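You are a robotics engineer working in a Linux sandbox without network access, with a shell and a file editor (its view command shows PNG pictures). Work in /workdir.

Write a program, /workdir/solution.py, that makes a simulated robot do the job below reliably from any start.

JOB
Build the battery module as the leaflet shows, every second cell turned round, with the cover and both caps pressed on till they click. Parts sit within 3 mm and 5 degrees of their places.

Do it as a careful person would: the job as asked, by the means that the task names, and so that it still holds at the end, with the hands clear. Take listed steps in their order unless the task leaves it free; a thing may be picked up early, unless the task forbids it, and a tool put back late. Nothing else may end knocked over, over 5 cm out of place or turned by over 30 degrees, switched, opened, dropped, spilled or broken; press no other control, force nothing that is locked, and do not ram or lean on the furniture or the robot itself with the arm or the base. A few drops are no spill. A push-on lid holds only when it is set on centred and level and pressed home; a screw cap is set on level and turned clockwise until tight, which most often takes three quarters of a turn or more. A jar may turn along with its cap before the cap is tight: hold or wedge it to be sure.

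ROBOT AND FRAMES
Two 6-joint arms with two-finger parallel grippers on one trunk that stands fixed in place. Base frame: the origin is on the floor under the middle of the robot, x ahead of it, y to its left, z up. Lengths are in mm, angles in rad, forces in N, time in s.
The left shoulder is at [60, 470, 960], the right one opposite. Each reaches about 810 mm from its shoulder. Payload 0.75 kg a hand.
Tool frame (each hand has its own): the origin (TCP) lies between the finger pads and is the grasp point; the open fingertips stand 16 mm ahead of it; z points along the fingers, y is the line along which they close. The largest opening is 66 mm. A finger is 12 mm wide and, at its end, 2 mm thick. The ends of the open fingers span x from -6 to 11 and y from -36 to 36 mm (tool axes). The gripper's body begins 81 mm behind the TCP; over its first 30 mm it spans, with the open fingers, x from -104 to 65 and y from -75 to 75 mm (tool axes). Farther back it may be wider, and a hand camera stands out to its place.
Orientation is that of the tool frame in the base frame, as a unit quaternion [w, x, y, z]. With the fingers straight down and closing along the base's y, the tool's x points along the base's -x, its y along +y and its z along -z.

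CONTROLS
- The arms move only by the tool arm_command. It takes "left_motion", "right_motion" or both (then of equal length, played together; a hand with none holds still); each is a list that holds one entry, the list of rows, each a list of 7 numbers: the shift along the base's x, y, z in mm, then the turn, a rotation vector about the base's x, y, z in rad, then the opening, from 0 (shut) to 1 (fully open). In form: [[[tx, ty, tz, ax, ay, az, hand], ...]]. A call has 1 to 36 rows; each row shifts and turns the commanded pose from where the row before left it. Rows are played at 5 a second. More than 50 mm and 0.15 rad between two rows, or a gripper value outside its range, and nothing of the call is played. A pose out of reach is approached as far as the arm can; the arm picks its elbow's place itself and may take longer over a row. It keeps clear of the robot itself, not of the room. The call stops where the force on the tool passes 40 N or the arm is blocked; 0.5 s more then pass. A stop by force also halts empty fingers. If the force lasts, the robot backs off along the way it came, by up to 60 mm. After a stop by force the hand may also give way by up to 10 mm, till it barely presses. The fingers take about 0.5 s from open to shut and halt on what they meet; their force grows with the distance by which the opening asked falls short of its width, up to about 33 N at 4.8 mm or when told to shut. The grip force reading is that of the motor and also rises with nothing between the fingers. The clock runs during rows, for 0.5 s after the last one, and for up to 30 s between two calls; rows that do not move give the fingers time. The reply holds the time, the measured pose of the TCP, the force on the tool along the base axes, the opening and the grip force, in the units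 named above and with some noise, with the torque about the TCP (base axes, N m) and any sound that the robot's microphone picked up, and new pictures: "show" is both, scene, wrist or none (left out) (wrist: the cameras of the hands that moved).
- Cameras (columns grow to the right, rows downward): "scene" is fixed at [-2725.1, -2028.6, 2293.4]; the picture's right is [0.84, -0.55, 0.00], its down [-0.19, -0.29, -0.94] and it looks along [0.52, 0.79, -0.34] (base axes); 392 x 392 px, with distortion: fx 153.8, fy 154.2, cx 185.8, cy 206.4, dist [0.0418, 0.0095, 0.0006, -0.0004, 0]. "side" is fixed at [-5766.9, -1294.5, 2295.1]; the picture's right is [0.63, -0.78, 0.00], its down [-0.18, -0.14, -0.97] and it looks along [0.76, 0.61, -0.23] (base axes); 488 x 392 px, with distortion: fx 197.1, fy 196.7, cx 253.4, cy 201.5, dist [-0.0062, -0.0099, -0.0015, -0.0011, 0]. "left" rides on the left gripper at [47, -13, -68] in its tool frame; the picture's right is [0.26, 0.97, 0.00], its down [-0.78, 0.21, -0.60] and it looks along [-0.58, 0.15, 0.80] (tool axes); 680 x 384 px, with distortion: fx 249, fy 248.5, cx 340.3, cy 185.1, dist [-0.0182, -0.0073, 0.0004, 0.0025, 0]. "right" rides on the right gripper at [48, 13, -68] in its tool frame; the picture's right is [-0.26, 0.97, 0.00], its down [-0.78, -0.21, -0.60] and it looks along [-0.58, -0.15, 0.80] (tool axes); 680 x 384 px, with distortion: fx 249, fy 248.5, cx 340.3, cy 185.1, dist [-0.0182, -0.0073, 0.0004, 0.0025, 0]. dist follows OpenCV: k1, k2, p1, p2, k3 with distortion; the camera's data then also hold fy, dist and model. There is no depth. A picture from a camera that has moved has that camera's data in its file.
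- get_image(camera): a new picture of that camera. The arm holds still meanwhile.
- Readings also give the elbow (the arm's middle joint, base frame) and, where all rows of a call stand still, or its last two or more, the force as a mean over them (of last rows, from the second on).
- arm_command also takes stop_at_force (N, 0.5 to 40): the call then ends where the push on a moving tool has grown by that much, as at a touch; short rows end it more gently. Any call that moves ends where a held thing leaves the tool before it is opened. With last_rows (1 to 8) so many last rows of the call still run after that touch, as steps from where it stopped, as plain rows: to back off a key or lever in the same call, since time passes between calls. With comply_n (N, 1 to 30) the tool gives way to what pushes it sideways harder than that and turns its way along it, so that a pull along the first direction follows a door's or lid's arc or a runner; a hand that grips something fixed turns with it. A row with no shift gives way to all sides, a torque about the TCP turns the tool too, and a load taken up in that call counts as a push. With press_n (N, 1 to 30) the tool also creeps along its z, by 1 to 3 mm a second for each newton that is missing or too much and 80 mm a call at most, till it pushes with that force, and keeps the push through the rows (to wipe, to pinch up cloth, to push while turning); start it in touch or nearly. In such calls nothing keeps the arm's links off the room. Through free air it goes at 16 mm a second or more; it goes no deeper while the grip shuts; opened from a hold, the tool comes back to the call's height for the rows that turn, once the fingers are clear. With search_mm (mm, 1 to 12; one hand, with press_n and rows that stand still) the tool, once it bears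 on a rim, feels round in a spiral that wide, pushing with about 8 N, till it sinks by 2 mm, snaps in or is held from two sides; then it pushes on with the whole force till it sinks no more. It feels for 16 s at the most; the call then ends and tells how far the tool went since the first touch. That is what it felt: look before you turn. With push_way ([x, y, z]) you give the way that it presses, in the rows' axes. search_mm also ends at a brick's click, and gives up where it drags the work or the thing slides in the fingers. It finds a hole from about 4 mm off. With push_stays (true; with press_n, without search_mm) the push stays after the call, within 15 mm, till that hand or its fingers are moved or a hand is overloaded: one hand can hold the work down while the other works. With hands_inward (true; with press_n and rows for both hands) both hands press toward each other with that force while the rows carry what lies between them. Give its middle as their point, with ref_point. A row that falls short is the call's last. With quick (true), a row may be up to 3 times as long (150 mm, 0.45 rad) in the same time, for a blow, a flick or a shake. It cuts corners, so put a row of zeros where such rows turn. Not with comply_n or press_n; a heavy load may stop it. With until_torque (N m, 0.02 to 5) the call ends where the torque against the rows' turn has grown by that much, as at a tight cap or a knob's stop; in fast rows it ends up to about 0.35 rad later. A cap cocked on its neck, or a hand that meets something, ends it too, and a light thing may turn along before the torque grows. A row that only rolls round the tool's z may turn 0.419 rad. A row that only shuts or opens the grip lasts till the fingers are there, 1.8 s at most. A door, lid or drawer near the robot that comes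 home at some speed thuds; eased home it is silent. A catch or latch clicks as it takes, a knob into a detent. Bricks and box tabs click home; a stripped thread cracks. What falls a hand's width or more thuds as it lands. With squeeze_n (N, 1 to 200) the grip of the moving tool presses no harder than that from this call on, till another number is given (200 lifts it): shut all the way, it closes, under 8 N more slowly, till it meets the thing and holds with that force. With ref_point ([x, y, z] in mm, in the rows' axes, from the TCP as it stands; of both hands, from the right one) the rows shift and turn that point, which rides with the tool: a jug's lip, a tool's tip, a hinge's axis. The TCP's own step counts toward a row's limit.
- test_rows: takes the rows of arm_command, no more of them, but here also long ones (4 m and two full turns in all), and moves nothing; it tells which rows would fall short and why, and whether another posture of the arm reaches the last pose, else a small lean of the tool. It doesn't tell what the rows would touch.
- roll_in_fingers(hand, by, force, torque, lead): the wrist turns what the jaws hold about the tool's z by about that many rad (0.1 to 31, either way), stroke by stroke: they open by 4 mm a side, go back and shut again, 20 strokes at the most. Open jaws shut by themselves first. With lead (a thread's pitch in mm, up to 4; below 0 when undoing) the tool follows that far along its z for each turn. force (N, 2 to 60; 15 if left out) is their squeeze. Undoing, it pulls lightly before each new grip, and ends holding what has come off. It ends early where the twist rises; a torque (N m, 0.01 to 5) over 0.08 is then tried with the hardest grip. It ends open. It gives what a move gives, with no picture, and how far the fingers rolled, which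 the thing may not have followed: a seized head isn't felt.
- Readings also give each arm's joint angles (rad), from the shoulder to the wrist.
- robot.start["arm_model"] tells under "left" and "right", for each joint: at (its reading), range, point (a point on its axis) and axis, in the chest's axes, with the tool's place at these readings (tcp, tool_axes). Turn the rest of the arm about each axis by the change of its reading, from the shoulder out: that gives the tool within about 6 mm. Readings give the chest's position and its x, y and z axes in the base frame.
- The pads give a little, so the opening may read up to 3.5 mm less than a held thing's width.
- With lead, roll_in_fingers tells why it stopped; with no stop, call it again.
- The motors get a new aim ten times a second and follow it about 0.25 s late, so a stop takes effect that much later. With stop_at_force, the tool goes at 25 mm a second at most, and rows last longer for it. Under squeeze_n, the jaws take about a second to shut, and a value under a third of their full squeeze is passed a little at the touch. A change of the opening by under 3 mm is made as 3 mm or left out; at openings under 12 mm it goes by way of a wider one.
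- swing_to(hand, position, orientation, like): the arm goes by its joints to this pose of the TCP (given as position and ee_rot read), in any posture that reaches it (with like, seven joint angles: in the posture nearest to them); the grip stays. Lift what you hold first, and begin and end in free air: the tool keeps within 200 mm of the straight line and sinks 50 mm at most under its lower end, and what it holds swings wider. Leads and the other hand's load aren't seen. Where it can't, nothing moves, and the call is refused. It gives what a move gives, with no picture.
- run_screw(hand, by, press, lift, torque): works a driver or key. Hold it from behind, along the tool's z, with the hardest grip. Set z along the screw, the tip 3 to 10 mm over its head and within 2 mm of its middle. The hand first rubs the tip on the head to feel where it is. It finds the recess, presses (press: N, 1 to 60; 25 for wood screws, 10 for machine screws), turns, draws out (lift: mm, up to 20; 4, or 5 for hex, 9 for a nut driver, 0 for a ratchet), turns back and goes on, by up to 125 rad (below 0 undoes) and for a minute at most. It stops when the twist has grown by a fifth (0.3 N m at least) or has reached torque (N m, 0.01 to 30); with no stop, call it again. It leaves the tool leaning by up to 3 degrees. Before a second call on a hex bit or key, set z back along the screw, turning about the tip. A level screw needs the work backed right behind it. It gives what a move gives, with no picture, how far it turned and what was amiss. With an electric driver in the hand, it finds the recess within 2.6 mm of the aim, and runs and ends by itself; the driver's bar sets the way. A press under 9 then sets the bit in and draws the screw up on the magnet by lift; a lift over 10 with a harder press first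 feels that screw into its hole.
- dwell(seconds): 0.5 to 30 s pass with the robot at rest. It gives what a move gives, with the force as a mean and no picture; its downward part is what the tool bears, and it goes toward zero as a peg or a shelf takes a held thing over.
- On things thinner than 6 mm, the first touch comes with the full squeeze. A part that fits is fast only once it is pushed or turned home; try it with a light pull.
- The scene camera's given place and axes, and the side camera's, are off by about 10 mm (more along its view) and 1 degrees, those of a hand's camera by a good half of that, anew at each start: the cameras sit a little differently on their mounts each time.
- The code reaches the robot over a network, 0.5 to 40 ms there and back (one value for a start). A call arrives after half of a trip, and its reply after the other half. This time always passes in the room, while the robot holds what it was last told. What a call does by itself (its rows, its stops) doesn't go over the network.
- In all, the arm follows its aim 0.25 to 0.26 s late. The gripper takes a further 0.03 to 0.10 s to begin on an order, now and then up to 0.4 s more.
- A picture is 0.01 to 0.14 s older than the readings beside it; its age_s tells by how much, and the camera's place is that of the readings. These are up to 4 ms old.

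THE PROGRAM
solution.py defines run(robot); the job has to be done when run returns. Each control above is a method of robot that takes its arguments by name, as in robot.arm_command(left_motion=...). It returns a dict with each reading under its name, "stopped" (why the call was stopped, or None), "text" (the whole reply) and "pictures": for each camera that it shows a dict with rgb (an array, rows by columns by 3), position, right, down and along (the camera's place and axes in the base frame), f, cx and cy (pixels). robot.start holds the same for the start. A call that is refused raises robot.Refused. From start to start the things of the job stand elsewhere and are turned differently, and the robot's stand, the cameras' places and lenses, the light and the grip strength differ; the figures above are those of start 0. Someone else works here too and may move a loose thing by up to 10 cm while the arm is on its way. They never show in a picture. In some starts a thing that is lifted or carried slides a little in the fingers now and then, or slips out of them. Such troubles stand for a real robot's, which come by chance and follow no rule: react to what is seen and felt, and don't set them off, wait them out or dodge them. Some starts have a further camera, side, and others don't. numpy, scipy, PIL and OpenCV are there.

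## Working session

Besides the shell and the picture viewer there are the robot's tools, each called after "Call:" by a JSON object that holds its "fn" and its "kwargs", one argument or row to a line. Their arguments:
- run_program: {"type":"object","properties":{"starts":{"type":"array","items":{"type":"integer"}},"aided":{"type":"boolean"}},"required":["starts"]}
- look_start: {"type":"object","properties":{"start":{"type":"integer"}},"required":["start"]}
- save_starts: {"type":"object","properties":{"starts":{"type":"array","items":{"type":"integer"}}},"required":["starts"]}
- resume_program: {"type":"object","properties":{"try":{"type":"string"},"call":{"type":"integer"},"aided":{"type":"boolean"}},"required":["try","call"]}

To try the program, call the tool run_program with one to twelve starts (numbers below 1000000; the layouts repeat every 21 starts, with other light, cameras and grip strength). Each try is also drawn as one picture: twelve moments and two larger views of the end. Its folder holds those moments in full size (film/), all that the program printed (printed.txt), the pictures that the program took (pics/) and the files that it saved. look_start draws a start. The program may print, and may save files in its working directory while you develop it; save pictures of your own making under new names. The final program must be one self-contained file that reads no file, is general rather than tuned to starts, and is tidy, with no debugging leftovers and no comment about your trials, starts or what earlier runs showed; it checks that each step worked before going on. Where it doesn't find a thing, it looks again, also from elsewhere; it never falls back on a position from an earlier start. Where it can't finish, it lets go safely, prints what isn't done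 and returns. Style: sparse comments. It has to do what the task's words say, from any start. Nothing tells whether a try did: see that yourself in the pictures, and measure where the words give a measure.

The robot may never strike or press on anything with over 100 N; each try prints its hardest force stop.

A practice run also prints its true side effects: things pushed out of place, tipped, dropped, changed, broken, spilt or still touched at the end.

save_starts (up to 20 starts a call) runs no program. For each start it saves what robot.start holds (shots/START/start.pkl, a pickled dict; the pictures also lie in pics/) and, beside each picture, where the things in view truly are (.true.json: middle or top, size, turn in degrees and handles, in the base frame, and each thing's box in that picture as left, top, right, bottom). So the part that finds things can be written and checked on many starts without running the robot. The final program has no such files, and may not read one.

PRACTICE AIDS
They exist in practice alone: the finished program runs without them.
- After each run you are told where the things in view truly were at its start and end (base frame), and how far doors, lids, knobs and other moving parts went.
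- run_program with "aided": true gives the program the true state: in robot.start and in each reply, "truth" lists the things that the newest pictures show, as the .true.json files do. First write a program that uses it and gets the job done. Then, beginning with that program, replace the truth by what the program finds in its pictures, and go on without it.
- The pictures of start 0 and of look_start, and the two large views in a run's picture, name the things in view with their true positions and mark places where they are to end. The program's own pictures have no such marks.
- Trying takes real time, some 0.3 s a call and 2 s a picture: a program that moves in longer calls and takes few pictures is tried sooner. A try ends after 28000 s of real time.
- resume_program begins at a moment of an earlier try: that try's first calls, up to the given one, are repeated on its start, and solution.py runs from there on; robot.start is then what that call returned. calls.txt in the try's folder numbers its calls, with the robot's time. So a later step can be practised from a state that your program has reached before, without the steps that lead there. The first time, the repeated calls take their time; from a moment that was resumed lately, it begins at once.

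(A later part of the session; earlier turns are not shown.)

```bash
cd /workdir; cat src/g_plan.py
```

```text
# ---------------------------------------------------------------- planning

Grasp = namedtuple("Grasp", "pose width cost firm")
# A family of grasps: the fingertips reach down to a height, with the pads over x or the tips so far ahead of the middle.
Grip = namedtuple("Grip", "headings width height cost x ahead tilts", defaults=[0, 0, None, range(0, 80, 5)])
Tweak = namedtuple("Tweak", "lift skew spare rise", defaults=[30])
Plan = namedtuple("Plan", "cost arm thing grasp tweak goal lift final")
# Jaws that close askew turn a part into line, which brings far parts within reach.
PICKS = [Tweak(0, 0, 8)] + [Tweak(0, s * skew, spare) for skew in (0.15, 0.3, 0.45, 0.6) for s in (1, -1) for spare in (26, 9)]
ROBOT_BODY = (frame(), np.array([[(-300, 200), (-700, 700), (500, 832)]], float))
PAD = np.array([3.5, 0, 10])
WEIGHT = {"cell": 5.3}
SHAKY = 7.0  # a grasp that costs this much only serves to bring a part nearer


def finger_points():
    points = []
    for z in (16, 13, 10, 6, 2, -3, -8, -14, -20, -27, -34, -42, -52, -62):
        back, front, outer = -0.8 + 0.366 * (z - 16), 8.9 - 0.2 * (z - 16), min(2.3 - 0.43 * (z - 16), 28)
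        for x in np.linspace(back, front if z > -45 else 30, 3 if z > -10 else 5):
            points += [(x, 0.1 * (16 - z), z), (x, outer, z)]
        points += [(x, outer / 2, z) for x in (back, front) if z < 4]
    return np.array(points)


FINGER_POINTS = finger_points()
BODY_BALLS = np.array([(x, y, -80, 22) for x in (-12, 12) for y in (-55, -28, 0, 28, 55)]
                      + [(0, 0, z, 42) for z in (-115, -150, -185, -215)] + [(47, y, -74, 21) for y in (-13, 13)]
                      + [(x, y, -104, 26) for x in (-50, -82) for y in (-8, 8)], float)

FOREARM_BALLS = np.array([(0, 0, -z, 36) for z in (40, 85, 130, 175)], float)


def hand_balls(width, held=None):
    """Balls (x, y, z, radius) that cover the hand and what it holds, in the tool frame."""
    points = [(FINGER_POINTS + (0, width / 2, 0)) * (1, s, 1) for s in (1, -1)]
    if held:
        points.append(apply(held.pose, part_balls(held.kind)[:, :3]))
    points = np.vstack(points)
    return np.vstack([np.c_[points, np.zeros(len(points))], BODY_BALLS])


@lru_cache(None)
def part_balls(kind):
    return np.vstack([list(itertools.product(*(np.linspace(a, b, int((b - a) / 22) + 2) for a, b in extent), [0]))
                      for extent in SHAPES[kind].boxes])


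def solids(world, without=()):
    return [(t.pose, t.shape.boxes) for t in world.things if t not in without] + world.boards + [ROBOT_BODY]


def clearance(poses, balls, obstacles, table=True):
    """The least gap, 30 at most, that the balls have at each of these poses."""
    P = np.float32(apply(poses, balls[:, :3]))
    radii = np.broadcast_to(np.float32(balls[:, 3]), P.shape[:2])
    gaps = np.minimum(P[..., 2] - TABLE - radii, 30) if table else np.full(P.shape[:2], 30.0)
    for pose, boxes in obstacles:
        Q = apply(np.float32(inv(pose)), P)
        low, high = boxes[..., 0].min(0), boxes[..., 1].max(0)
        near = (np.abs(Q - (low + high) / 2) - (high - low) / 2).max(-1) < radii + 30
        d = np.abs(Q[near][:, None] - boxes.mean(2)) - np.ptp(boxes, axis=2) / 2
        d = norm(np.maximum(d, 0)) + np.minimum(d.max(-1), 0)
        gaps[near] = np.minimum(gaps[near], d.min(1, initial=99) - radii[near])
    return gaps.min(1)


def room(arm, q, balls, obstacles, table=True):
    return np.minimum(clearance(arm.pose(q), balls, obstacles, table), clearance(arm.forearm(q), FOREARM_BALLS, obstacles))


@lru_cache(None)
def grasps(kind):
    """Tool poses in the part's frame, with the width gripped and a cost."""
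    across, along = (0, np.pi), (np.pi / 2, -np.pi / 2)
    round_about = np.arange(12) * np.pi / 6
    cap = [Grip(round_about, 24, 10)]
    grips = {"cell": [Grip(across, 28, 83), Grip([0], 28, 83, 1.2, -12), Grip([np.pi], 28, 83, 1.2, 12)]
             + [Grip(round_about, 6.4, 100, SHAKY, x, tilts=range(0, 105, 5)) for x in (POST, -POST)],
             "separator": [Grip(across, 3, 81), Grip(along, 24, 80, 5, ahead=-0.7)],
             "link": [Grip(across, 18.2, 5), Grip(along, 16.2, 8, 0.2), Grip(along, 16.2, 6, 2, ahead=4)],
             "cover": [Grip(along, 14, 37), Grip(across, 56, 37, 0.5)], "red cap": cap, "black cap": cap}[kind]
    found, tips = [], FINGER_POINTS[:6] * (1, 0, 1)
    for grip in grips:
        for heading, tilt, flip in itertools.product(grip.headings, np.radians(grip.tilts), (0, np.pi)):
            R, forward = tool_down(heading, tilt) @ turn(2, flip), turn(2, heading)[:, 0]
            p = (grip.x, 0, 0) - R @ PAD
            p[2] = grip.height - (tips @ R[2]).min()
            if grip.ahead is not None:
                p += forward * (grip.ahead - ((tips @ R.T + p) @ forward).max())
            found.append((frame(p, R), grip.width, grip.cost + (tilt / 0.8) ** 2, grip.cost < SHAKY))
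    return Grasp(*map(np.array, zip(*found)))


def strain(q, margin=0.02):
    """A cost for postures near the joints' limits; endless beyond them."""
    _, shoulder, elbow, roll, pitch, spin = np.moveaxis(q, -1, 0)
    soft = np.maximum([12 * (shoulder - 1.12), 4 * (1.1 - elbow), 8 * (0.8 - elbow), 3 * (0.55 - pitch),
                       4 * (pitch - 1.85), np.abs(spin) - 2.6], 0).sum(0)
    return np.where(slack(q) > margin, soft + 0.1 * roll ** 2, np.inf)


def crowding(gap, least):
    return np.where(gap > least, 0.15 * np.maximum(6 - gap, 0), np.inf)


def grasp_costs(arm, kind, G, pose, obstacles, tweaks, least, wanted=True):
    """The cost of each wanted grasp of a part at this pose, and the tweak that gives it."""
    costs, chosen = np.full(len(G.cost), np.inf), np.zeros(len(G.cost), int)
    for k, tweak in enumerate(tweaks):
        raised = shifted(pose, tweak.lift * UP)
        turned = raised @ planar(0, 0, 0, tweak.skew)
        overlap = max(-clearance(turned[None], part_balls(kind), obstacles, False)[0], 0) if tweak.skew else 0
        if overlap > 22:
            continue
        T = turned @ G.pose
        q = arm.joints(T)
        reach = strain(np.array([q, arm.joints(shifted(T, (tweak.rise - tweak.lift) * UP))]), 0.02 * np.sign(least)).max(0)
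        reach += 0.02 * tweak.lift + 5 * abs(tweak.skew) + 0.3 * overlap + 0.6 * arm.overload(q, WEIGHT.get(kind, 0))
        for width in np.unique(G.width):
            todo = np.flatnonzero(wanted & (reach < costs) & (G.width == width))
            if len(todo):
                balls = hand_balls(min(width + 2 * tweak.spare, OPEN))
                own = clearance(T[todo], balls, [(raised, SHAPES[kind].boxes)], False) + 3 * (not tweak.skew)
                cost = reach[todo] + crowding(np.minimum(room(arm, q[todo], balls, obstacles), own), least)
                better = cost < costs[todo]
                costs[todo[better]], chosen[todo[better]] = cost[better], k
    return costs, chosen


def staging_places(world, kind, obstacles):
    """Upright poses on the bare mat, well clear of its edges and of other things."""
    free = cv2.distanceTransform(np.uint8(world.table & (world.mat >= 1)), cv2.DIST_L2, 5) * MAP_STEP
    radius, turns = norm(SHAPES[kind].high[:2]), SHAPES[kind].turns
    spots = world.grid[::5, ::5][free[::5, ::5] > radius + 12]
    gaps = clearance(frame(np.c_[spots, np.full(len(spots), TABLE + 5)]), np.array([(0, 0, 0, radius)]), obstacles, False)
    yaws = np.arange(0, 2 * np.pi / turns - 0.01, np.pi / 8) if turns else np.arange(12) * np.pi / 6
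    return np.array([planar(x, y, TABLE, yaw) for x, y in spots[gaps > 14] for yaw in yaws]).reshape(-1, 4, 4)


class Planner:
    """Ways to bring a part to a step's place, straight or by way of the table."""

    def __init__(self, world, step):
        self.world, self.step, self.kind = world, step, step.kind
        self.placing = {arm: self.finals(arm, grasps(self.kind), 0.8) for arm in world.arms}

    def finals(self, arm, G, least):
        """For each grasp, the cost of the best goal, that goal, and the lift at which to let go."""
        goals, tweaks = self.step.goals(self.world), [Tweak(lift, 0, 2.5, self.step.gates[0].height + 10) for lift in self.step.lifts]
        obstacles = solids(self.world, [self.step.thing])
        tried = [grasp_costs(arm, self.kind, G, goal, obstacles, tweaks, least, G.firm) for goal, _ in goals]
        costs = np.array([own + extra for (own, _), (_, extra) in zip(tried, goals)])
        return costs.min(0), [(goals[k][0], tweaks[tried[k][1][i]].lift) for i, k in enumerate(costs.argmin(0))]

    def picks(self, things, shunned):
        """Plans that begin with a pick, best first."""
        G, found, picking = grasps(self.kind), [], {}
        for arm, thing in itertools.product(self.world.arms, things):
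            tweaks = PICKS if thing.upright() and thing.on_mat() else PICKS[:1] + [Tweak(0, 0, 3)]
            cost, chosen = grasp_costs(arm, self.kind, G, thing.pose, solids(self.world, [thing]), tweaks, 2)
            tweak = [tweaks[k] for k in chosen]
            picking[arm, thing] = cost + G.cost + shunned(arm, thing), tweak
            total, ends = picking[arm, thing][0] + self.placing[arm][0], self.placing[arm][1]
            found += [Plan(total[i], arm, thing, i, tweak[i], *ends[i], True)
                      for i in np.argsort(total)[:6] if np.isfinite(total[i])]
        if min([plan.cost for plan in found], default=np.inf) > 4:
            for (arm, thing), (cost, tweak) in picking.items():
                found += [Plan(total, arm, thing, i, tweak[i], place, 0, False)
                          for total, i, place in self.detours(arm, G, cost, thing.pose, solids(self.world, [thing]))]
        best = {(plan.arm, plan.thing, plan.grasp): plan for plan in sorted(found, key=lambda plan: -plan.cost)}
        return sorted(best.values(), key=lambda plan: plan.cost)

    def places(self, arm):
        """Plans for the part that the arm holds, best first."""
        G = Grasp(inv(arm.held.pose)[None], np.array([arm.held.width]), np.zeros(1), np.ones(1, bool))
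        (cost,), (end,) = self.finals(arm, G, -0.7)
        if np.isfinite(cost):
            yield Plan(cost, arm, None, 0, None, *end, True)
        found = self.detours(arm, G, G.cost, arm.tool(), solids(self.world))
        for total, _, place in sorted(found, key=lambda f: f[0]):
            yield Plan(total, arm, None, 0, None, place, 0, False)

    def detours(self, arm, first, costs, start, obstacles):
        """Places on the table that one of the first grasps reaches and from which the goal can be reached."""
        if self.kind == "separator" or np.isinf(costs).all():
            return []
        G, found, places = grasps(self.kind), [], staging_places(self.world, self.kind, obstacles)

        def leg(arm, G, own):
            best = np.argsort(own)[:30]
            q = arm.joints(places[:, None] @ G.pose[best])
            return (strain(q) + 0.6 * arm.overload(q, WEIGHT.get(self.kind, 0)) + own[best]).min(1)

        onward = np.min([leg(a, G, G.cost + self.placing[a][0]) for a in self.world.arms], 0)
        again = leg(arm, G, G.cost) + 15
        rough = leg(arm, first, costs) + np.minimum(onward, again) + 0.002 * norm(places[:, :2, 3] - start[:2, 3])
        for _ in range(12):
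            if rough.min(initial=np.inf) == np.inf:
                break
            k = rough.argmin()
            rough[norm(places[:, :2, 3] - places[k, :2, 3]) < 30] += 0.7
            rough[k] = np.inf
            down = costs + grasp_costs(arm, self.kind, first, places[k], obstacles, [Tweak(0, 0, 4)], 3, costs < costs.min() + 3)[0]
            then = min((G.cost + self.placing[a][0] + grasp_costs(a, self.kind, G, places[k], obstacles, PICKS[:1], 4,
                                                                  np.isfinite(self.placing[a][0]))[0]).min() for a in self.world.arms)
            if np.isfinite(down.min() + min(then, again[k])):
                found.append((down.min() + min(then, again[k]) + 3, down.argmin(), places[k]))
        return found


def tipped(pose, shares):
    """A fallen part's poses as it is tipped upright about its edge on the table."""
    edge = frame(np.r_[pose[:2, 3], TABLE])
    R = Rotation.from_rotvec(np.outer(shares, np.cross(pose[:3, 2], UP)) * np.pi / 2).as_matrix()
    return edge @ frame(R=R) @ inv(edge) @ pose


def raisings(world, thing, shunned):
    """Plans that tip a fallen cell upright, or drag it to where that can be done, with its poses on the way; best first."""
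    G, obstacles, weight = grasps(thing.kind), solids(world, [thing]), WEIGHT[thing.kind] / 2
    arc, middle, found = tipped(thing.pose, np.linspace(0, 1, 13)), thing.middle() * (1, 1, 0), []
    for arm in world.arms:
        costs = grasp_costs(arm, thing.kind, G, thing.pose, obstacles, [Tweak(0, 0, 6, 10)], 2)[0] + shunned(arm, thing)
        costs += ~G.firm + 3 * np.abs((thing.pose @ G.pose)[:, 2, 1])
        use, inward = np.argsort(costs)[:40], (arm.base()[:3, 3] - middle) * (1, 1, 0)
        for pull, side, yaw in itertools.product((0, 50, 100, 150), (0, 60, -60), np.arange(-3, 4) * 0.4):
            d = (pull * inward + side * np.cross(UP, inward)) / norm(inward)
            drag = np.array([planar(*middle + s * d, s * yaw) @ frame(-middle) for s in np.linspace(0, 1, 9)])
            path = np.concatenate([arc[:1], drag @ arc[1], drag[-1] @ arc])
            q = arm.joints(path[:, None] @ G.pose[use])
            total = costs[use] + (strain(q) + 3 * arm.overload(q, weight)).max(0) + 0.025 * norm(d) + 3 * abs(yaw)
            total[np.abs(np.diff(q, axis=0)).max((0, 2)) > 0.5] = np.inf
            found += [(total[k], arm, use[k], path, norm(d) + abs(yaw) > 0) for k in np.argsort(total)[:3] if np.isfinite(total[k])]
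    for cost, arm, i, path, dragged in sorted(found, key=lambda f: f[0])[:300]:
        if (room(arm, arm.joints(path @ G.pose[i]), hand_balls(G.width[i] + 12), obstacles).min() > 2
                and clearance(path, part_balls(thing.kind), obstacles, False).min() > min(clearance(path[:1], part_balls(thing.kind), obstacles, False)[0] - 2, 5)
                and world.on_table(path[:, :2, 3]).all()):
            yield Plan(cost, arm, thing, i, Tweak(0, 0, 6), path[:11] if dragged else arc, 0, False)


def pokes(world, point, without, favourite):
    """Arms and tool poses that put the shut fingertips on a point, with the hand in line with the arm; best first."""
    found, obstacles = [], solids(world, without)
    for arm in world.arms:
        d = point - arm.base()[:3, 3]
        for side, tilt, flip in itertools.product((0, 0.2, -0.2), np.radians(range(10, 65, 5)), (0, 1)):
            R = tool_down(np.arctan2(d[1], d[0]) + side, tilt) @ turn(2, flip * np.pi)
            tip = FINGER[1, 1 - flip] * (1, 0, 1)
            T = frame(point - R @ tip, R)
            q = arm.joints(np.array([T, shifted(T, 25 * UP)]))
            cost = strain(q).max() + (tilt / 0.8) ** 2 + 4 * abs(side) + 0.5 * flip + 0.5 * (arm is not favourite)
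            if np.isfinite(cost):
                found.append((cost + crowding(room(arm, q[:1], hand_balls(0), obstacles)[0], 1.5), arm, T, tip))
    return [f[1:] for f in sorted(found, key=lambda f: f[0]) if np.isfinite(f[0])]


def within_reach(arm, T):
    """The pose, drawn in toward the shoulder where it is too far."""
    d = apply(T, (0, 0, -HAND)) - arm.base()[:3, 3]
    level = norm(d[..., :2])
    excess = np.maximum(level - np.sqrt(np.maximum(598 ** 2 - d[..., 2] ** 2, 1)), 0)
    return shifted(T, -d * (1, 1, 0) * (excess / level)[..., None])


def postures(arm, poses):
    """The nearest that the arm gets to these poses."""
    q = arm.joints(within_reach(arm, poses))
    q[:, 4] = np.clip(q[:, 4], LOW[4], HIGH[4])
    return q


def straight(arm, A, B, weight=0.0, step=6.0):
    """Postures along a line. Where the shoulder is too weak to rise, the elbow makes up the height."""
    d, offsets = log(inv(A) @ B), arm.errors[6:12]
    count = int(max(norm(d[:3]) / step, norm(d[3:]) / 0.04)) + 1
    path = postures(arm, np.array([A @ exp(d * s) for s in np.linspace(0, 1, count + 1)]))
    for before, q in zip(path, path[1:]):
        if q[1] < before[1] and arm.overload(before, weight):
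            q[:] = with_shoulder(q + offsets, before[1] + offsets[1]) - offsets
    return path


def crossings(arm, a, b):
    """Ways from one posture to another: level ones first, round either way, then straight in the joints."""
    A, B, shoulder = arm.pose(a), arm.pose(b), arm.base()[:3, 3]
    s = np.linspace(0, 1, 41)
    ends = np.array([apply(T, (0, 0, -HAND)) - shoulder for T in (A, B)])
    r, azimuth, z = (np.interp(s, (0, 1), v) for v in (norm(ends[:, :2]), np.arctan2(ends[:, 1], ends[:, 0]), ends[:, 2]))
    D = B[:3, :3] @ A[:3, :3].T
    yaw = np.arctan2(D[1, 0] - D[0, 1], D[0, 0] + D[1, 1])
    for swing, inward in itertools.product((yaw, yaw - np.copysign(2 * np.pi, yaw)), (0, 70)):
        wrist = shoulder + np.c_[(r - inward * np.sin(np.pi * s))[:, None] * np.c_[np.cos(azimuth), np.sin(azimuth)], z]
        lean = rotvec(turn(2, -swing) @ D)
        R = turn(2, swing * s) @ Rotation.from_rotvec(lean * s[:, None]).as_matrix() @ A[:3, :3]
        yield postures(arm, frame(wrist + HAND * R[:, :, 2], R))
    yield np.linspace(a, b, 41)


def route(world, arm, start, goal, held, width, without=()):
    """Legs of joint angles that lead clear of everything: up, across and down. None if there are none."""
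    A, B, weight = arm.pose(start), arm.pose(goal), held.weight if held else 0.0
    balls, obstacles = hand_balls(width, held), solids(world, without)
    ends = room(arm, np.array([start, goal]), balls, obstacles)
    drop = max(T[2, 3] - (apply(T, balls[:, :3])[:, 2] - balls[:, 3]).min() for T in (A, B))
    fallback = None

    def sound(path):
        change = np.diff(path, axis=0)
        return (slack(path).min() > min(slack(start), slack(goal), 0) - 0.03 and np.abs(change).max() < 0.45
                and np.minimum(change[:, 1], 0) @ (arm.overload(path[1:], weight) > RESERVE) > -0.004)

    low, high = [0, 50, 90], [135, 160, 190, 230, 280]
    for height in TABLE + drop + np.array(low + high if norm((A - B)[:2, 3]) < 120 else high + low[::-1]):
        up = straight(arm, A, shifted(A, max(height - A[2, 3], 0) * UP), weight, 12)
        down = straight(arm, shifted(B, max(height - B[2, 3], 0) * UP), B, 0, 12)
        if any(not sound(leg) or room(arm, leg, balls, obstacles).min() < min(end, 6) - 2
               for leg, end in zip((up, down), ends)):
            continue
        for across in filter(sound, crossings(arm, up[-1], down[0])):
            T = arm.pose(across)
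            travelled = np.minimum(norm(T[:, :3, 3] - T[0, :3, 3]), norm(T[:, :3, 3] - T[-1, :3, 3]))
            if (room(arm, across, balls, obstacles) > np.minimum(8 + 0.3 * travelled, 24)).all():
                if not held or (T[:, 2, :3] @ A[2, :3]).min() > min(B[2, :3] @ A[2, :3], 0.94) - 0.01:
                    return up, across, down
                if not weight:
                    fallback = fallback or (up, across, down)
    return fallback


def retreat(world, arm, start, held, without=(), enough=np.inf):
    """Legs that draw a heavy part in along the table till the shoulder can lift it, after a step aside if need be."""
    A, balls, obstacles = arm.pose(start), hand_balls(held.width, held), solids(world, without)
    height = apply(A @ held.pose, part_balls(held.kind)[:, :3])[:, 2].min() - TABLE
    least = min(room(arm, start[None], balls, obstacles, False)[0], 8) - 2

    def clear(path):
        moved = norm((arm.pose(path) - A)[:, :2, 3])
        gaps = room(arm, path, balls, obstacles, False) - np.minimum(least + 0.2 * moved, 6)
        return (gaps > 0) & (slack(path) > -0.03) & (path[:, 2] > min(0.65, start[2] - 0.02))

    best = min(arm.overload(start, held.weight + 0.4) - 0.3, enough if held.firm else np.inf), None
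    for lift, angle, side in [(0, 0, 0), *itertools.product((15, 30, 60), (0.05, 0.1, 0.16, 0.23, 0.3, 0.4, 0.55) * held.firm, (1, -1))]:
        up = straight(arm, A, shifted(A, max(lift - height, 0) * UP), held.weight)
        aside = np.linspace(up[-1], up[-1] + side * angle * np.eye(6)[0], 30)
        B = arm.pose(up[0] + aside[-1] - up[-1])
        C = shifted(B, (0.5 - height) * UP)
        legs, inward = (up, aside, np.vstack([up[::-1] + aside[-1] - up[-1], straight(arm, B, C)])), np.r_[(arm.base() - C)[:2, 3], 0]
        for bearing in (0, 0.35, -0.35, 0.7, -0.7, 0.95, -0.95) * bool(clear(np.vstack(legs)).all()):
            pull = straight(arm, C, shifted(C, turn(2, bearing) @ inward * 260 / norm(inward)))
            left = arm.overload(pull, held.weight + 0.4)
            count = np.r_[clear(pull) & world.on_table(arm.pose(pull)[:, :2, 3]), False].argmin()
            needed = max(np.r_[left == 0, True].argmax() + 1, 2 if held.firm else 9)
            if count >= needed:
                return *legs, pull[:needed]
            if count > 2 and left[count - 1] < best[0]:
                best = left[count - 1], (*legs, pull[:count])
    return best[1]


def viewpoints(world, arm, point, distances, without=()):
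    """Postures, with their costs, from which the camera sees the point between the open fingers."""
    R = np.array([tool_down(heading, tilt) @ turn(2, flip) for heading in np.arange(16) * np.pi / 8
                  for tilt in np.radians([0, 15, 30, 45]) for flip in (0, np.pi)])
    T = np.concatenate([frame(point - R @ apply(arm.mount, (0, -0.08 * d, d)), R) for d in distances])
    q, rays = arm.joints(T), apply(T, arm.mount[:3, 3]) - point
    cost = strain(q) + 3 * (1 - rays[:, 2] / norm(rays)) + norm(rays) / 150 + 0.4 * np.abs(q - arm.q).max(1)
    keep = np.flatnonzero(np.isfinite(cost) & (rays[:, 2] > 0.5 * norm(rays)))
    keep = keep[room(arm, q[keep], hand_balls(OPEN), solids(world)) > 18]
    sight = point + np.linspace(0.12, 0.8, 16)[:, None, None] * rays[keep]
    gaps = clearance(frame(sight.reshape(-1, 3)), np.zeros((1, 4)), solids(world, without), False)
    cost[keep] += 0.2 * np.maximum(10 - gaps.reshape(16, -1).min(0), 0)
    return [(cost[i], q[i], point + rays[i]) for i in keep]
```

```bash
cd /workdir; cat src/h_steps.py src/i_job.py | head -c 29000
```

```text
# ---------------------------------------------------------------- the leaflet's steps

FLOOR, RIB, WASHER, COVER, HOLE = 5.0, 25.0, 104.0, 92.2, 27.0
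# A narrow on a part's way down: its height over the seat, the play along x and y, the drop that shows it is passed,
# and the shift along y and lean with which to meet it.
Gate = namedtuple("Gate", "height x y drop shift lean", defaults=[3.5, 0, 0])
GATES = {"cell": [Gate(95, 3.0, 2.4), Gate(56, 2.6, 2.4), Gate(18, 2.6, 1.3)],
         "cell by the wall": [Gate(95, 3.0, 2.2, 3.5, -1.6, 0.015), Gate(56, 2.6, 2.2, 3.5, -0.8, 0.02), Gate(18, 2.6, 1.4, 3.5, 0.5, 0.022)],
         "separator": [Gate(76.5, 3.0, 1.2), Gate(36, 2.8, 2.0)], "link": [Gate(12, 1.6, 1.6)],
         "cover": [Gate(8.2, 1.0, 2.0, 2.8)], "red cap": [Gate(6, 1.2, 1.2, 2.3)], "black cap": [Gate(6, 1.2, 1.2, 2.3)]}
CLICKING = ("cover", "red cap", "black cap")
HARDEST = {"cell": 16, "separator": 7, "link": 23}
TOPS = {"cell": 95.0, "separator": 93.2, "link": 16.0, "cover": 51.0, "red cap": 22.0, "black cap": 22.0}


class Step:
    """A part's place in the case's frame, and how far above it the fingers may let go.

    A part that sits on others follows them where they are a little off.
    """

    def __init__(self, name, kind, x, y, z, yaw, lifts=(0,), leans=(0,), on=()):
        self.name, self.kind, self.pose, self.lifts, self.leans, self.on = name, kind, planar(x, y, z, yaw), lifts, leans, on
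        self.gates, self.thing, self.done = GATES[kind], None, False

    def place(self, world):
        return world.all("case")[0].pose @ self.pose

    def seat(self, world):
        place, shift = self.place(world), np.zeros(3)
        for step in self.on:
            point = np.r_[self.pose[0, 3], step.pose[1, 3] if len(self.on) > 1 else self.pose[1, 3], self.pose[2, 3]]
            shift += apply(step.thing.pose @ inv(step.pose), point) - apply(place @ inv(self.pose), point)
        return shifted(place, np.clip(shift / max(len(self.on), 1), -2.5, 2.5) * (1, 1, 0))

    def goals(self, world):
        """The poses that would do, with a cost for those that lean."""
        turns = SHAPES[self.kind].turns or 12
        return [(self.seat(world) @ frame(R=turn(2, k * 2 * np.pi / turns) @ turn(0, a) @ turn(1, b)), 12 * (abs(a) + abs(b)))
                for k in range(turns) for a in self.leans for b in self.leans]

    def offset(self, world):
        """How far the part is from its place, in mm and rad, and how far it stands proud of it."""
        T = inv(self.place(world)) @ self.thing.pose
        yaw, turns = np.arctan2(T[1, 0], T[0, 0]), self.thing.shape.turns
        T = T @ planar(0, 0, 0, (wrap(yaw * turns) / turns if turns else 0) - yaw)
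        shift = apply(T, self.thing.shape.middle) - self.thing.shape.middle
        return norm(shift), norm(rotvec(T[:3, :3])), shift[2]


def leaflet_steps():
    slot = {k: (2.5 - k) * PITCH for k in (1, 2, 3, 4)}
    cells = {k: Step(f"cell {k}", "cell", 0, slot[k], FLOOR, 0 if k % 2 else np.pi, (0, 4, 8, 11, 14, 15.5)) for k in (1, 3, 2, 4)}
    cells[1].gates = cells[4].gates = GATES["cell by the wall"]
    separators = [Step(f"separator {k}", "separator", 0, (2 - k) * PITCH, RIB, 0, (0, 4, 8, 14, 20)) for k in (1, 2, 3)]
    links = [Step(f"link {k}-{k + 1}", "link", POST if k % 2 else -POST, (2 - k) * PITCH, WASHER, np.pi / 2,
                  (0, 3, 5, 7), (0, -0.14, 0.14), (cells[k], cells[k + 1])) for k in (1, 3, 2)]
    cover = Step("cover", "cover", 0, 0, COVER, 0)
    caps = [Step(kind, kind, -POST, slot[k], COVER + HOLE, 0, on=(cover,)) for kind, k in (("black cap", 1), ("red cap", 4))]
    return [*cells.values(), *separators, *links, cover, *caps]
# ---------------------------------------------------------------- the job

# Where the left hand surveys the table from: x, y, z, heading and tilt in degrees. The right hand mirrors it.
SURVEY = [(270, 560, 1040, 0, -15), (290, 330, 1040, -5, -20), (290, 110, 1030, -15, -10), (440, 90, 1000, -40, 0),
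          (470, 250, 1010, 20, -10), (500, 480, 1020, -10, -10), (420, 330, 1020, -100, -20)]
PARKED = (310, 500, 1030, 0, 0)
SEATED = np.diag([0.8, 0.5, 0.8, 0.015, 0.03, 0.015]) ** 2
SLIPPED = np.diag([3, 0.5, 3, 0.02, 0.1, 0.02]) ** 2
ADRIFT = np.diag([5, 5, 5, 0.15, 0.15, 0.15]) ** 2
ASKEW = np.diag([2, 2, 2, 0.1, 0.1, 0.1]) ** 2
SLIPS = [(0, 0), (0, 5), (0, 8), (0, 11)] + [(s * angle, 2) for angle in (0.25, 0.5, 0.75, 1.0) for s in (1, -1)]
IN_SEAT = (1, 1, 1.2, 0.02, 0.02, 0.02)
PECKS, ATTEMPTS = 8, 20
FORCES = (7, 12, 16, 20, 23, 26, 28, 30, 32, 34)


class Held:
    """A part between the fingers, with its pose in the tool frame."""

    def __init__(self, kind, pose, width, firm):
        self.kind, self.shape, self.pose, self.width, self.firm = kind, SHAPES[kind], pose, width, bool(firm)
        self.weight, self.setbacks = WEIGHT.get(kind, 0.0), 0


def posture(arm, x, y, z, heading, tilt):
    s = np.sign(SHOULDER[arm.side][1])
    return arm.joints(frame((x, s * y, z), tool_down(np.radians(s * heading), np.radians(tilt))))


class Job:
    def __init__(self, robot):
        self.arms = [Arm(robot, side) for side in SHOULDER]
        self.world, self.steps = World(self.arms), leaflet_steps()
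        self.misses, self.eyes, self.planner, self.active = [], [], None, self.arms[0]

    # ------------------------------------------------------------ moving and looking

    def travel(self, arm, q, look=False, without=()):
        for other in self.arms:
            if other is not arm and norm(other.tool()[:3, 3] - other.pose(posture(other, *PARKED))[:3, 3]) > 60:
                self.park(other)
        self.active = arm
        self.move(arm, q, look, without)

    def move(self, arm, q, look=False, without=()):
        legs = route(self.world, arm, arm.q, q, arm.held, arm.width, without)
        if legs is None:
            raise Trouble("no clear way")
        self.glide(arm, legs, 28 if arm.held else 42, learn=0.3, look=look)

    def glide(self, arm, legs, speed, **options):
        if not arm.glide(legs, speed, **options):
            raise Trouble(arm.reply["stopped"] or "out of reach")
        if arm.held and not arm.holds():
            raise Trouble(f"the {arm.held.kind} slipped out")

    def park(self, arm):
        self.move(arm, posture(arm, *PARKED))

    def shift(self, arm, T, speed=12, **options):
        self.glide(arm, [straight(arm, arm.tool(), T, arm.weight())], speed, **options)

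    def see(self, arm):
        view = arm.view()
        self.world.observe(arm, view)
        view.bare, self.eyes = self.world.map(arm, view), self.eyes[-3:] + [view.pose[:3, 3]]
        snap(view, self.world.scene(arm, view), "see")  # DBG
        return view

    def survey(self):
        views = []
        for arm in self.arms:
            arm.swing(posture(arm, *PARKED))
        for arm in self.arms:
            for spot in SURVEY:
                if arm.glide([np.linspace(arm.q, posture(arm, *spot), 20)], learn=0.3, look=True):
                    views.append((arm, arm.view()))
            arm.glide([np.linspace(arm.q, posture(arm, *PARKED), 20)], learn=0.3)
        self.world.take_stock(views)

    def look_at(self, point, distances, earlier=(), without=()):
        """Takes a picture of the point, from a side other than the earlier places of the camera."""
        options = [(cost + sum(4 * max(1 - norm(eye - e) / 130, 0) for e in earlier) + 0.7 * (arm is not self.active), arm, q)
                   for arm in self.arms for cost, q, eye in viewpoints(self.world, arm, point, distances, without)]
        for _, arm, q in sorted(options, key=lambda o: o[0])[:8]:
            if route(self.world, arm, arm.q, q, None, arm.width) is not None:
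                self.travel(arm, q)
                arm.grip(OPEN, 3, look=True)
                return self.see(arm)

    def hunt(self, kind):
        """Looks for a lacking part: round its last place, where the mat has been hidden, and then all over."""
        world, eyes = self.world, []
        odds = 1 + 60.0 * cv2.erode(np.uint8(world.mat < 1), np.ones((3, 3)))
        if kind in world.lost:
            odds += 200 * np.exp(-(norm(world.grid - world.lost[kind]) / 110) ** 2)
        spots = frame(np.dstack([world.grid, np.full(odds.shape, TABLE + 5)]).reshape(-1, 3))
        odds *= world.table & (clearance(spots, np.zeros((1, 4)), solids(world), False).reshape(odds.shape) > 12)
        odds /= 1 + (np.min([norm(world.grid - p[:2]) for p in SHOULDER.values()], 0) / 720) ** 24
        for look in range(14):
            if look == 3:
                world.fallen.add(kind)
            spot = world.grid.reshape(-1, 2)[cv2.blur(odds, (31, 31)).argmax()]
            view = self.look_at(np.r_[spot, TABLE + 10], (230, 320, 420), eyes)
            dbg("hunt", kind, spot, view is not None)  # DBG
            odds *= 1 - 0.6 * np.exp(-(norm(world.grid - spot) / 120) ** 2)
            if view:
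                eyes.append(view.pose[:3, 3])
                odds[view.bare] *= 0.1
            if kind not in world.lacking():
                return
        raise Stuck(f"no {kind} found")

    # ------------------------------------------------------------ picking

    def shunned(self, arm, thing):
        G = grasps(thing.kind)
        costs = np.zeros(len(G.cost))
        for a, T in self.misses:
            costs += 2.5 * (a is arm) * (np.abs((thing.pose @ G.pose - T) * (100, 100, 100, 1)).max((1, 2)) < 25)
        return costs

    def hover(self, arm, T):
        """A posture drawn back from this tool pose, so that the camera shows what the fingers were at."""
        for back, up in ((45, 12), (35, 22), (60, 30), (20, 25), (0, 30)):
            q = arm.joints(within_reach(arm, shifted(T @ frame((0, 0, -back)), up * UP)))
            if room(arm, q[None], hand_balls(OPEN), solids(self.world))[0] > 4 and route(self.world, arm, arm.q, q, None, arm.width):
                return q

    def fetch(self, step):
        things = [thing for thing in self.world.all(step.kind) if thing.loose]
        things = [thing for thing in things if norm((thing.pose - step.place(self.world))[:2, 3]) < 60] or things
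        if not things or step.kind in self.world.fallen and step.kind in self.world.lacking():
            return self.hunt(step.kind)
        self.planner, G = Planner(self.world, step), grasps(step.kind)
        lying = [thing for thing in things if thing.kind in WEIGHT and not thing.upright()]
        plans = itertools.chain(self.planner.picks([thing for thing in things if thing not in lying], self.shunned)[:24],
                                *(itertools.islice(raisings(self.world, thing, self.shunned), 12) for thing in lying))
        for plan in plans:
            arm, pose = plan.arm, G.pose[plan.grasp]
            T = plan.thing.pose @ planar(0, 0, 0, plan.tweak.skew) @ pose
            held, q = Held(step.kind, inv(pose), G.width[plan.grasp], G.firm[plan.grasp]), arm.joints(T)
            if plan.thing in lying:
                held.weight /= 2
            elif (plan.thing.on_mat() and arm.overload(q, held.weight) > 0.3
                  and not retreat(self.world, arm, q, held, [plan.thing], RESERVE)):
                continue
            hover = self.hover(arm, T)
            if hover is None:
                continue
            dbg("pick", step.name, arm.side, plan.thing.pose[:3, 3], "cost %.1f" % plan.cost, plan.tweak[1:3], plan.final, "tilt %.0f" % np.degrees(np.arccos(-T[2, 2])), held.width, "over %.1f q2 %.2f" % (arm.overload(q, held.weight), q[2]), "" if plan.thing.upright() else "LYING")  # DBG
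            expected = plan.thing.pose
            if self.grasp(plan, held, hover):
                if plan.thing in lying:
                    self.tip(arm, plan.thing.pose @ inv(expected) @ plan.goal)
                else:
                    self.lift(arm, plan.tweak.skew)
                self.misses.pop()
            return
        for thing in things:
            self.look_at(thing.middle(), (170, 250), self.eyes, [thing])
        raise Trouble(f"no way to pick the {step.kind}")

    def grasp(self, plan, held, hover):
        """Closes the fingers on a part, unless a close look shows it to be elsewhere."""
        arm, thing = plan.arm, plan.thing
        before, opening = thing.pose, min(held.width + 2 * plan.tweak.spare, OPEN)
        self.travel(arm, hover)
        arm.grip(OPEN, 3, look=True)
        view = self.see(arm)
        pose = thing.pose @ planar(0, 0, 0, plan.tweak.skew)
        T = pose @ inv(held.pose)
        if thing not in self.world.things or norm((thing.pose - before)[:3, 3]) > 12:
            dbg("moved")  # DBG
            return False
        self.misses.append((arm, T))
        if thing not in view.measured:
            self.look_at(thing.middle(), (170, 250), self.eyes, [thing])
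            raise Trouble(f"the {thing.kind} does not show clearly")
        if room(arm, arm.joints(T[None]), hand_balls(opening), solids(self.world, [thing]))[0] < 0:
            raise Trouble(f"something is in the way of the {thing.kind}")
        pad = frame(apply(T, PAD), turn(2, np.arctan2(T[1, 1], T[0, 1])))
        arm.grip(opening, 2)
        over = arm.joints(shifted(T, 18 * UP))
        leg = straight(arm, arm.tool(), arm.pose(over))
        if room(arm, leg, hand_balls(arm.width), solids(self.world)).min() > 3:
            self.glide(arm, [leg], 14, learn=0.3)
        else:
            self.move(arm, over)
        arm.settle(shifted(pad, 18 * UP), inv(T) @ pad, (2.5, 2.5, 3, 0.03, 0.03, 0.03), 3)
        self.shift(arm, T, 8)
        arm.settle(pad, inv(T) @ pad, (1.5, 1.5, 1.2, 0.03, 0.03, 0.03), 5)
        if thing.middle()[2] < TABLE + 3:
            arm.dip(4)
        dbg("at pick", arm.error(pad, inv(T) @ pad))  # DBG
        arm.grip(0, 6)
        dbg("width", arm.width, arm.error(pad, inv(T) @ pad))  # DBG
        if not max(held.width - 4.5, 0.6) < arm.width < held.width + 9:
            arm.grip(max(opening, arm.width + 8))
            self.world.fallen.add(thing.kind)
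            raise Trouble(f"missed the {thing.kind}")
        held.pose = inv(arm.tool()) @ pose
        held.pose[1, 3] -= apply(held.pose @ inv(pose), pad[:3, 3])[1]
        self.world.remove(thing)
        arm.held, held.width = held, max(held.width, arm.width)
        return True

    def lift(self, arm, skew):
        held = arm.held
        if arm.overload(arm.q, held.weight) > 0.3 or not held.firm:
            self.draw_in(arm)
        if held.firm:
            self.shift(arm, shifted(arm.tool(), 40 * UP), 10, look=True)
            self.check_grip(arm, 1, [held.pose @ planar(0, 0, 0, -share * skew) for share in (1, 0.5) if skew])

    def tip(self, arm, poses):
        """Leads a fallen part through these poses, with its edge on the table, and lets go."""
        try:
            self.glide(arm, [arm.joints(poses @ inv(arm.held.pose))], 10)
            dbg("tipped", arm.error(poses[-1], arm.held.pose))  # DBG
            self.world.add(Thing(arm.held.kind, poses[-1], ROUGHLY))
        finally:
            self.world.lost[arm.held.kind] = (arm.tool() @ arm.held.pose)[:2, 3]
            self.release(arm, 8)
        self.shift(arm, shifted(arm.tool(), 35 * UP))

    def draw_in(self, arm):
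        legs = retreat(self.world, arm, arm.q, arm.held)
        if legs is None:
            raise Trouble(f"no room to draw the {arm.held.kind} in")
        dbg("draw in", [len(l) for l in legs], "aside %.2f" % (legs[1][-1] - legs[1][0])[0], arm.q[1:3], legs[3][-1, 1:3])  # DBG
        if legs[1][0, 0] != legs[1][-1, 0] or len(legs[2]) > 3:
            self.glide(arm, legs[:3], 14)
        self.glide(arm, legs[3:], 10, dragging=True)
        dbg("drawn", log(inv(arm.pose(legs[3][-1]) @ arm.held.pose) @ arm.tool() @ arm.held.pose), arm.force)  # DBG

    def check_grip(self, arm, firm=0.25, guesses=()):
        """Measures how the part sits in the fingers. Only a clearly better fit counts as a slip."""
        view, held = arm.view(), arm.held
        view.pose = arm.pose(view.q) @ arm.mount
        others, A = self.world.scene(arm, view)[:-1], adjoint(inv(frame(-PAD) @ held.pose))
        expected = inv(arm.mount) @ held.pose  # DBG
        poses = [frame(PAD - slide * arm.tool()[2, :3], turn(1, angle)) @ frame(-PAD) @ held.pose for angle, slide in SLIPS]

        def fit(pose, spread, reaches=(24, 12, 6, 3, 3)):
            return view.fit(held.shape, inv(arm.mount) @ pose, A @ spread @ A.T, others, reaches)

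        if held.kind == "separator":  # seen edge on, its colour tells more than its edges
            k = np.argmin([view.misfit(inv(arm.mount) @ pose, others) * (1 + 2 * abs(angle)) + 100 * (slide > 0) + 100 * (angle != 0)
                           for pose, (angle, slide) in zip(poses, SLIPS)])
            held.pose, firm = poses[k], 1 if k else firm
            guesses = [(poses[k], SLIPPED, 0.92)] if SLIPS[k][0] else [(pose, SEATED, 0.92) for pose in poses[:4]]
        else:
            guesses = [(pose, ASKEW, 0.92) for pose in guesses]
            guesses += [(pose, SLIPPED, 0.92 if abs(angle) < 0.6 else 0.65) for pose, (angle, _) in zip(poses, SLIPS)]
        best = fit(held.pose, SEATED * firm ** 2, (10, 5, 3) if firm > 0.5 else (3,))
        bar = (1.2 * best.match + 0.05 if held.kind in SMALL else best.match + 0.07) if best else 0
        for pose, spread, limit in guesses:
            other = bar < limit and fit(pose, spread)
            if other and other.match > bar and other.hits > 30:
                dbg("slip?", best and best.match, other.match)  # DBG
                best, bar = other, other.match + 0.02
        dbg("grip", best and (best.match, best.hits, log(inv(expected) @ best.pose)), arm.width)  # DBG
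        snap(view, [(held.shape, best.pose if best else expected)] + others, "grip")  # DBG
        if best and best.match > 0.4:
            held.pose = arm.mount @ best.pose
        elif held.kind != "separator":
            raise Trouble(f"the {held.kind} does not show in the fingers")

    # ------------------------------------------------------------ placing

    def unload(self, arm, step):
        held = arm.held
        if not held.firm:
            return self.stand(arm, ROUGHLY)
        skip = held.setbacks // 2
        for plan in itertools.chain(itertools.islice(self.planner.places(arm), skip, 12), itertools.islice(self.planner.places(arm), skip)):
            height, error = step.gates[0].height + 20 if plan.final else 15, arm.error(plan.goal, held.pose)
            if plan.final and norm(error[:2]) < 10 and error[2] < height - 10 and norm(error[3:]) < 0.2:
                arm.play([], look=True)
                return self.insert(arm, step, plan)
            above = postures(arm, shifted(plan.goal, height * UP)[None] @ inv(held.pose))[0]
            if route(self.world, arm, arm.q, above, held, arm.width) is not None:
                dbg("place", step.name, plan.goal[:3, 3], "cost %.1f" % plan.cost, plan.lift, plan.final, "over %.1f q2 %.2f" % (arm.overload(above, held.weight), above[2]))  # DBG
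                self.travel(arm, above, look=True)
                checkpoint(self, "above")  # DBG
                return self.insert(arm, step, plan) if plan.final else self.set_down(arm, plan.goal)
            if arm.overload(arm.q, held.weight) > RESERVE:
                break
        if arm.overload(arm.q, held.weight) and retreat(self.world, arm, arm.q, held):
            return self.draw_in(arm)
        if held.setbacks < 2:
            raise Trouble(f"no way to place the {held.kind}")
        self.put_away(arm)

    def headroom(self, arm):
        """How far the hand can go straight down before it or its load meets something."""
        depths = np.arange(0, 300, 2.0)
        gaps = clearance(shifted(arm.tool(), -depths[:, None] * UP), hand_balls(arm.width, arm.held), solids(self.world))
        return depths[np.r_[gaps[1:] < min(gaps[0] - 0.5, 0), True].argmax()]

    def put_away(self, arm):
        """Sets the held part down on the table: right below if that is free, else at the nearest place in reach."""
        held, T = arm.held, arm.tool() @ arm.held.pose
        if T[2, 3] - self.headroom(arm) < TABLE + 5 and self.world.on_table(T[None, :2, 3])[0]:
            return self.stand(arm, ROUGHLY)
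        places = staging_places(self.world, held.kind, solids(self.world))
        above = arm.joints(shifted(places, 15 * UP) @ inv(held.pose))
        for k in np.argsort(strain(above) + 0.01 * norm((places - T)[:, :2, 3]))[:20]:
            if route(self.world, arm, arm.q, above[k], held, arm.width) is not None:
                self.travel(arm, above[k], look=True)
                return self.set_down(arm, places[k])
        raise Trouble(f"nowhere to put the {held.kind}")

    def set_down(self, arm, place):
        held = arm.held
        try:
            self.check_grip(arm)
        except Trouble:
            self.world.fallen.add(held.kind)
        self.shift(arm, shifted(place, 5 * UP) @ inv(held.pose), 8, learn=0.3)
        arm.settle(shifted(place, 5 * UP), held.pose, (6, 6, 3, 0.02, 0.02, 0.08), 4)
        self.stand(arm, NEARBY)

    def stand(self, arm, spread):
        """Lowers the part that is held just over the table onto it, and lets go."""
        held = arm.held
        self.shift(arm, shifted(arm.tool(), (TABLE - 2 - (arm.tool() @ held.pose)[2, 3]) * UP), 4)
        T = arm.tool() @ held.pose
        dbg("set down", log(T))  # DBG
        self.release(arm, 8)
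        self.world.add(Thing(held.kind, planar(*T[:2, 3], TABLE, np.arctan2(T[1, 0], T[0, 0])), spread))
        self.shift(arm, shifted(arm.tool(), 35 * UP))

    def release(self, arm, spare):
        arm.grip(arm.held.width + 2 * spare, 4)
        arm.held = None

    def loosen(self):
        """Allows for the module having given a little."""
        self.world.renew(self.world.all("case")[0])
        for step in self.steps:
            step.thing = step.thing and self.world.renew(step.thing)

    def expect(self, step, pose):
        self.world.remove(step.thing)
        step.thing = None
        self.loosen()
        step.thing = self.world.add(Thing(step.kind, pose, IN_SEAT, loose=False))

    def pass_gate(self, arm, goal, gate):
        """Pecks at the likeliest spot that is left till the part sinks in, and tells where that was."""
        held, spots = arm.held, np.stack(np.mgrid[-4:4.1:0.5, -4:4.1:0.5], -1).reshape(-1, 2)
        height, play, size = gate.height, np.array([gate.x, gate.y]), held.shape.high - held.shape.low
        chance = 1 / (1 + norm(spots) ** 2 / 4) ** 2
        fits = np.exp(-(((spots[:, None] - spots) / play) ** 2).sum(2) / 1.5)
        middle = shifted(goal, height * UP) @ frame((0, gate.shift, 0), turn(0, gate.lean))
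        for peck in range(PECKS):
            lean = 0.015 + 0.006 * peck * (arm.overload(arm.q, held.weight) > 0)
            tolerance = np.r_[0.55 * play, 1.5, lean, lean, 0.8 * play.min() / size[:2].max() if held.shape.turns else 0.3]
            spot = frame(np.r_[spots[(fits @ chance).argmax()], 0])
            arc = arm.jacobian(arm.q, middle[:3, 3])[:3, 1]
            self.shift(arm, shifted(middle @ spot, 4 * arc / arc[2]) @ inv(held.pose), 8)
            ok = arm.settle(shifted(middle @ spot, 3 * arc / arc[2]), held.pose, tolerance, 6)
            before = arm.error(middle, held.pose)
            arm.dip(before[2] + 7)
            after = arm.error(middle, held.pose)
            dbg("gate", height, spot[:2, 3], ok, before, after)  # DBG
            if after[2] < -gate.drop:
                return goal @ spot
            chance *= 1 - 0.85 * fits[norm(spots - before[:2] + before[2] * arc[:2] @ middle[:2, :2] / arc[2]).argmin()]
            self.shift(arm, shifted(arm.tool(), (4 - after[2]) * UP), 4, look=True)
            self.check_grip(arm)
        raise Trouble(f"the {held.kind} does not go in")

    def insert(self, arm, step, plan):
        held, own = arm.held, inv(step.seat(self.world)) @ plan.goal
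        self.check_grip(arm)
        self.see(arm)
        goal = step.seat(self.world) @ own
        for gate in step.gates:
            if plan.lift < gate.height < arm.error(goal, held.pose)[2] + gate.drop:
                goal = self.pass_gate(arm, goal, gate)
        if step.kind in CLICKING:
            goal = shifted(goal, max(arm.error(goal, held.pose)[2], 0) * UP)
        elif arm.error(goal, held.pose)[2] > plan.lift + 1:
            self.shift(arm, shifted(goal, plan.lift * UP) @ inv(held.pose), 6)
        dbg("end", arm.error(goal, held.pose), arm.force)  # DBG
        self.release(arm, 3)
        self.expect(step, goal @ frame(R=inv(own)[:3, :3] @ turn(2, np.arctan2(own[1, 0], own[0, 0]))))
        T = arm.tool()
        self.shift(arm, shifted(T, 25 * UP))
        hover = self.hover(arm, T)
        if hover is not None:
            self.move(arm, hover)
            arm.grip(OPEN, 3, look=True)
            self.see(arm)
        dbg("placed", step.thing.seen, step.offset(self.world), true(step))  # DBG

    # ------------------------------------------------------------ pressing and checking

    def clicked(self):
        return any(arm.snaps for arm in self.arms)

    def press(self, step):
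        """Presses straight down on a part's top, harder and harder, and tells whether it is heard or felt to be home."""
        if step.kind in CLICKING and self.clicked():
            return True
        seat = step.seat(self.world)
        goal = frame(np.r_[(seat if step.kind in SMALL else step.thing.pose)[:2, 3], seat[2, 3] + TOPS[step.kind]])
        proud = max(step.offset(self.world)[2], 0)
        for arm, T, tip in pokes(self.world, goal[:3, 3], [step.thing], self.active)[:8]:
            above = arm.joints(shifted(T, (proud + 20) * UP))
            if route(self.world, arm, arm.q, above, None, arm.width) is not None:
                break
        else:
            raise Trouble(f"no way to press the {step.kind}")
        self.travel(arm, above)
        arm.grip(0, 3)
        held = inv(T) @ goal
        self.shift(arm, shifted(T, (proud + 7) * UP), 8)
        arm.settle(shifted(goal, (proud + 6) * UP), held, (1.2, 1.2, 2.5, 0.04, 0.04, 0.1), 6)
        for _ in range(3):
            height = arm.error(goal, held)[2]
            arm.dip(min(height + 4, 14))
            if height < 10:
                break
        q, touch = arm.q, arm.error(goal, held)
        dbg("touch", arm.side, np.degrees(np.arccos(-T[2, 2])), touch)  # DBG
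        for force in FORCES:
            pressed = arm.lean(q, tip, force)
            now = arm.error(goal, held)
            dbg("lean", force, now[:3], arm.force)  # DBG
            down = self.clicked() if step.kind in CLICKING else now[2] < 1.5 or force >= HARDEST[step.kind]
            if down or not pressed or norm((now - touch)[:2]) > 6:
                break
        arm.lean(q, tip, 0)
        home = self.clicked() if step.kind in CLICKING else abs(now[2]) < 2.3
        self.expect(step, shifted(seat, (not home) * max(now[2], 0) * UP))
        self.shift(arm, shifted(arm.tool(), 25 * UP))
        return home

    def inspect(self, step):
        """Looks at a part in the module, from several sides if need be, and tells whether it is in its place."""
        eyes = []
        while True:
            distance, angle, _ = step.offset(self.world)
            if step.thing.seen and not step.thing.stray and step.thing.favour >= 0 and distance < 2.7 and angle < 0.07:
                return True
            if len(eyes) == 3:
                return False
            view = self.look_at(apply(step.thing.pose, TOPS[step.kind] * UP), (120, 160), eyes, [step.thing])
            eyes.append(view.pose[:3, 3] if view else np.zeros(3))
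            dbg("inspect", step.thing.seen, step.offset(self.world), true(step))  # DBG

    def locate(self, step):
        """Searches round its seat for a part that is not as expected, and tells whether it was found."""
        thing, seat = step.thing, step.seat(self.world)
        view = self.look_at(apply(seat, TOPS[step.kind] * UP), (160, 200), self.eyes, [thing])
        if view is None:
            return False
        others, middle = self.world.scene(self.active, view, thing), frame(thing.shape.middle)
        starts = [shifted(seat, height * UP) @ middle @ frame(R=turn(axis, tilt)) @ inv(middle)
                  for height in (0, step.gates[-1].height) for axis, tilt in ((0, 0), (0, 0.3), (0, -0.3), (1, 0.3), (1, -0.3))]
        fits = [view.fit(thing.shape, inv(view.pose) @ start, ADRIFT, others, (24, 12, 6, 3, 3)) for start in starts]
        best = max(filter(None, fits), key=lambda fit: fit.match, default=None)
        dbg("locate", best and (best.match, log(inv(seat) @ view.pose @ best.pose)))  # DBG
        if best is None or best.match < 0.72:
            return False
        self.expect(step, view.pose @ best.pose)
        return self.world.measure(self.active, view, step.thing)

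    def finish(self, step):
        """Sees a part home. One that will 
```

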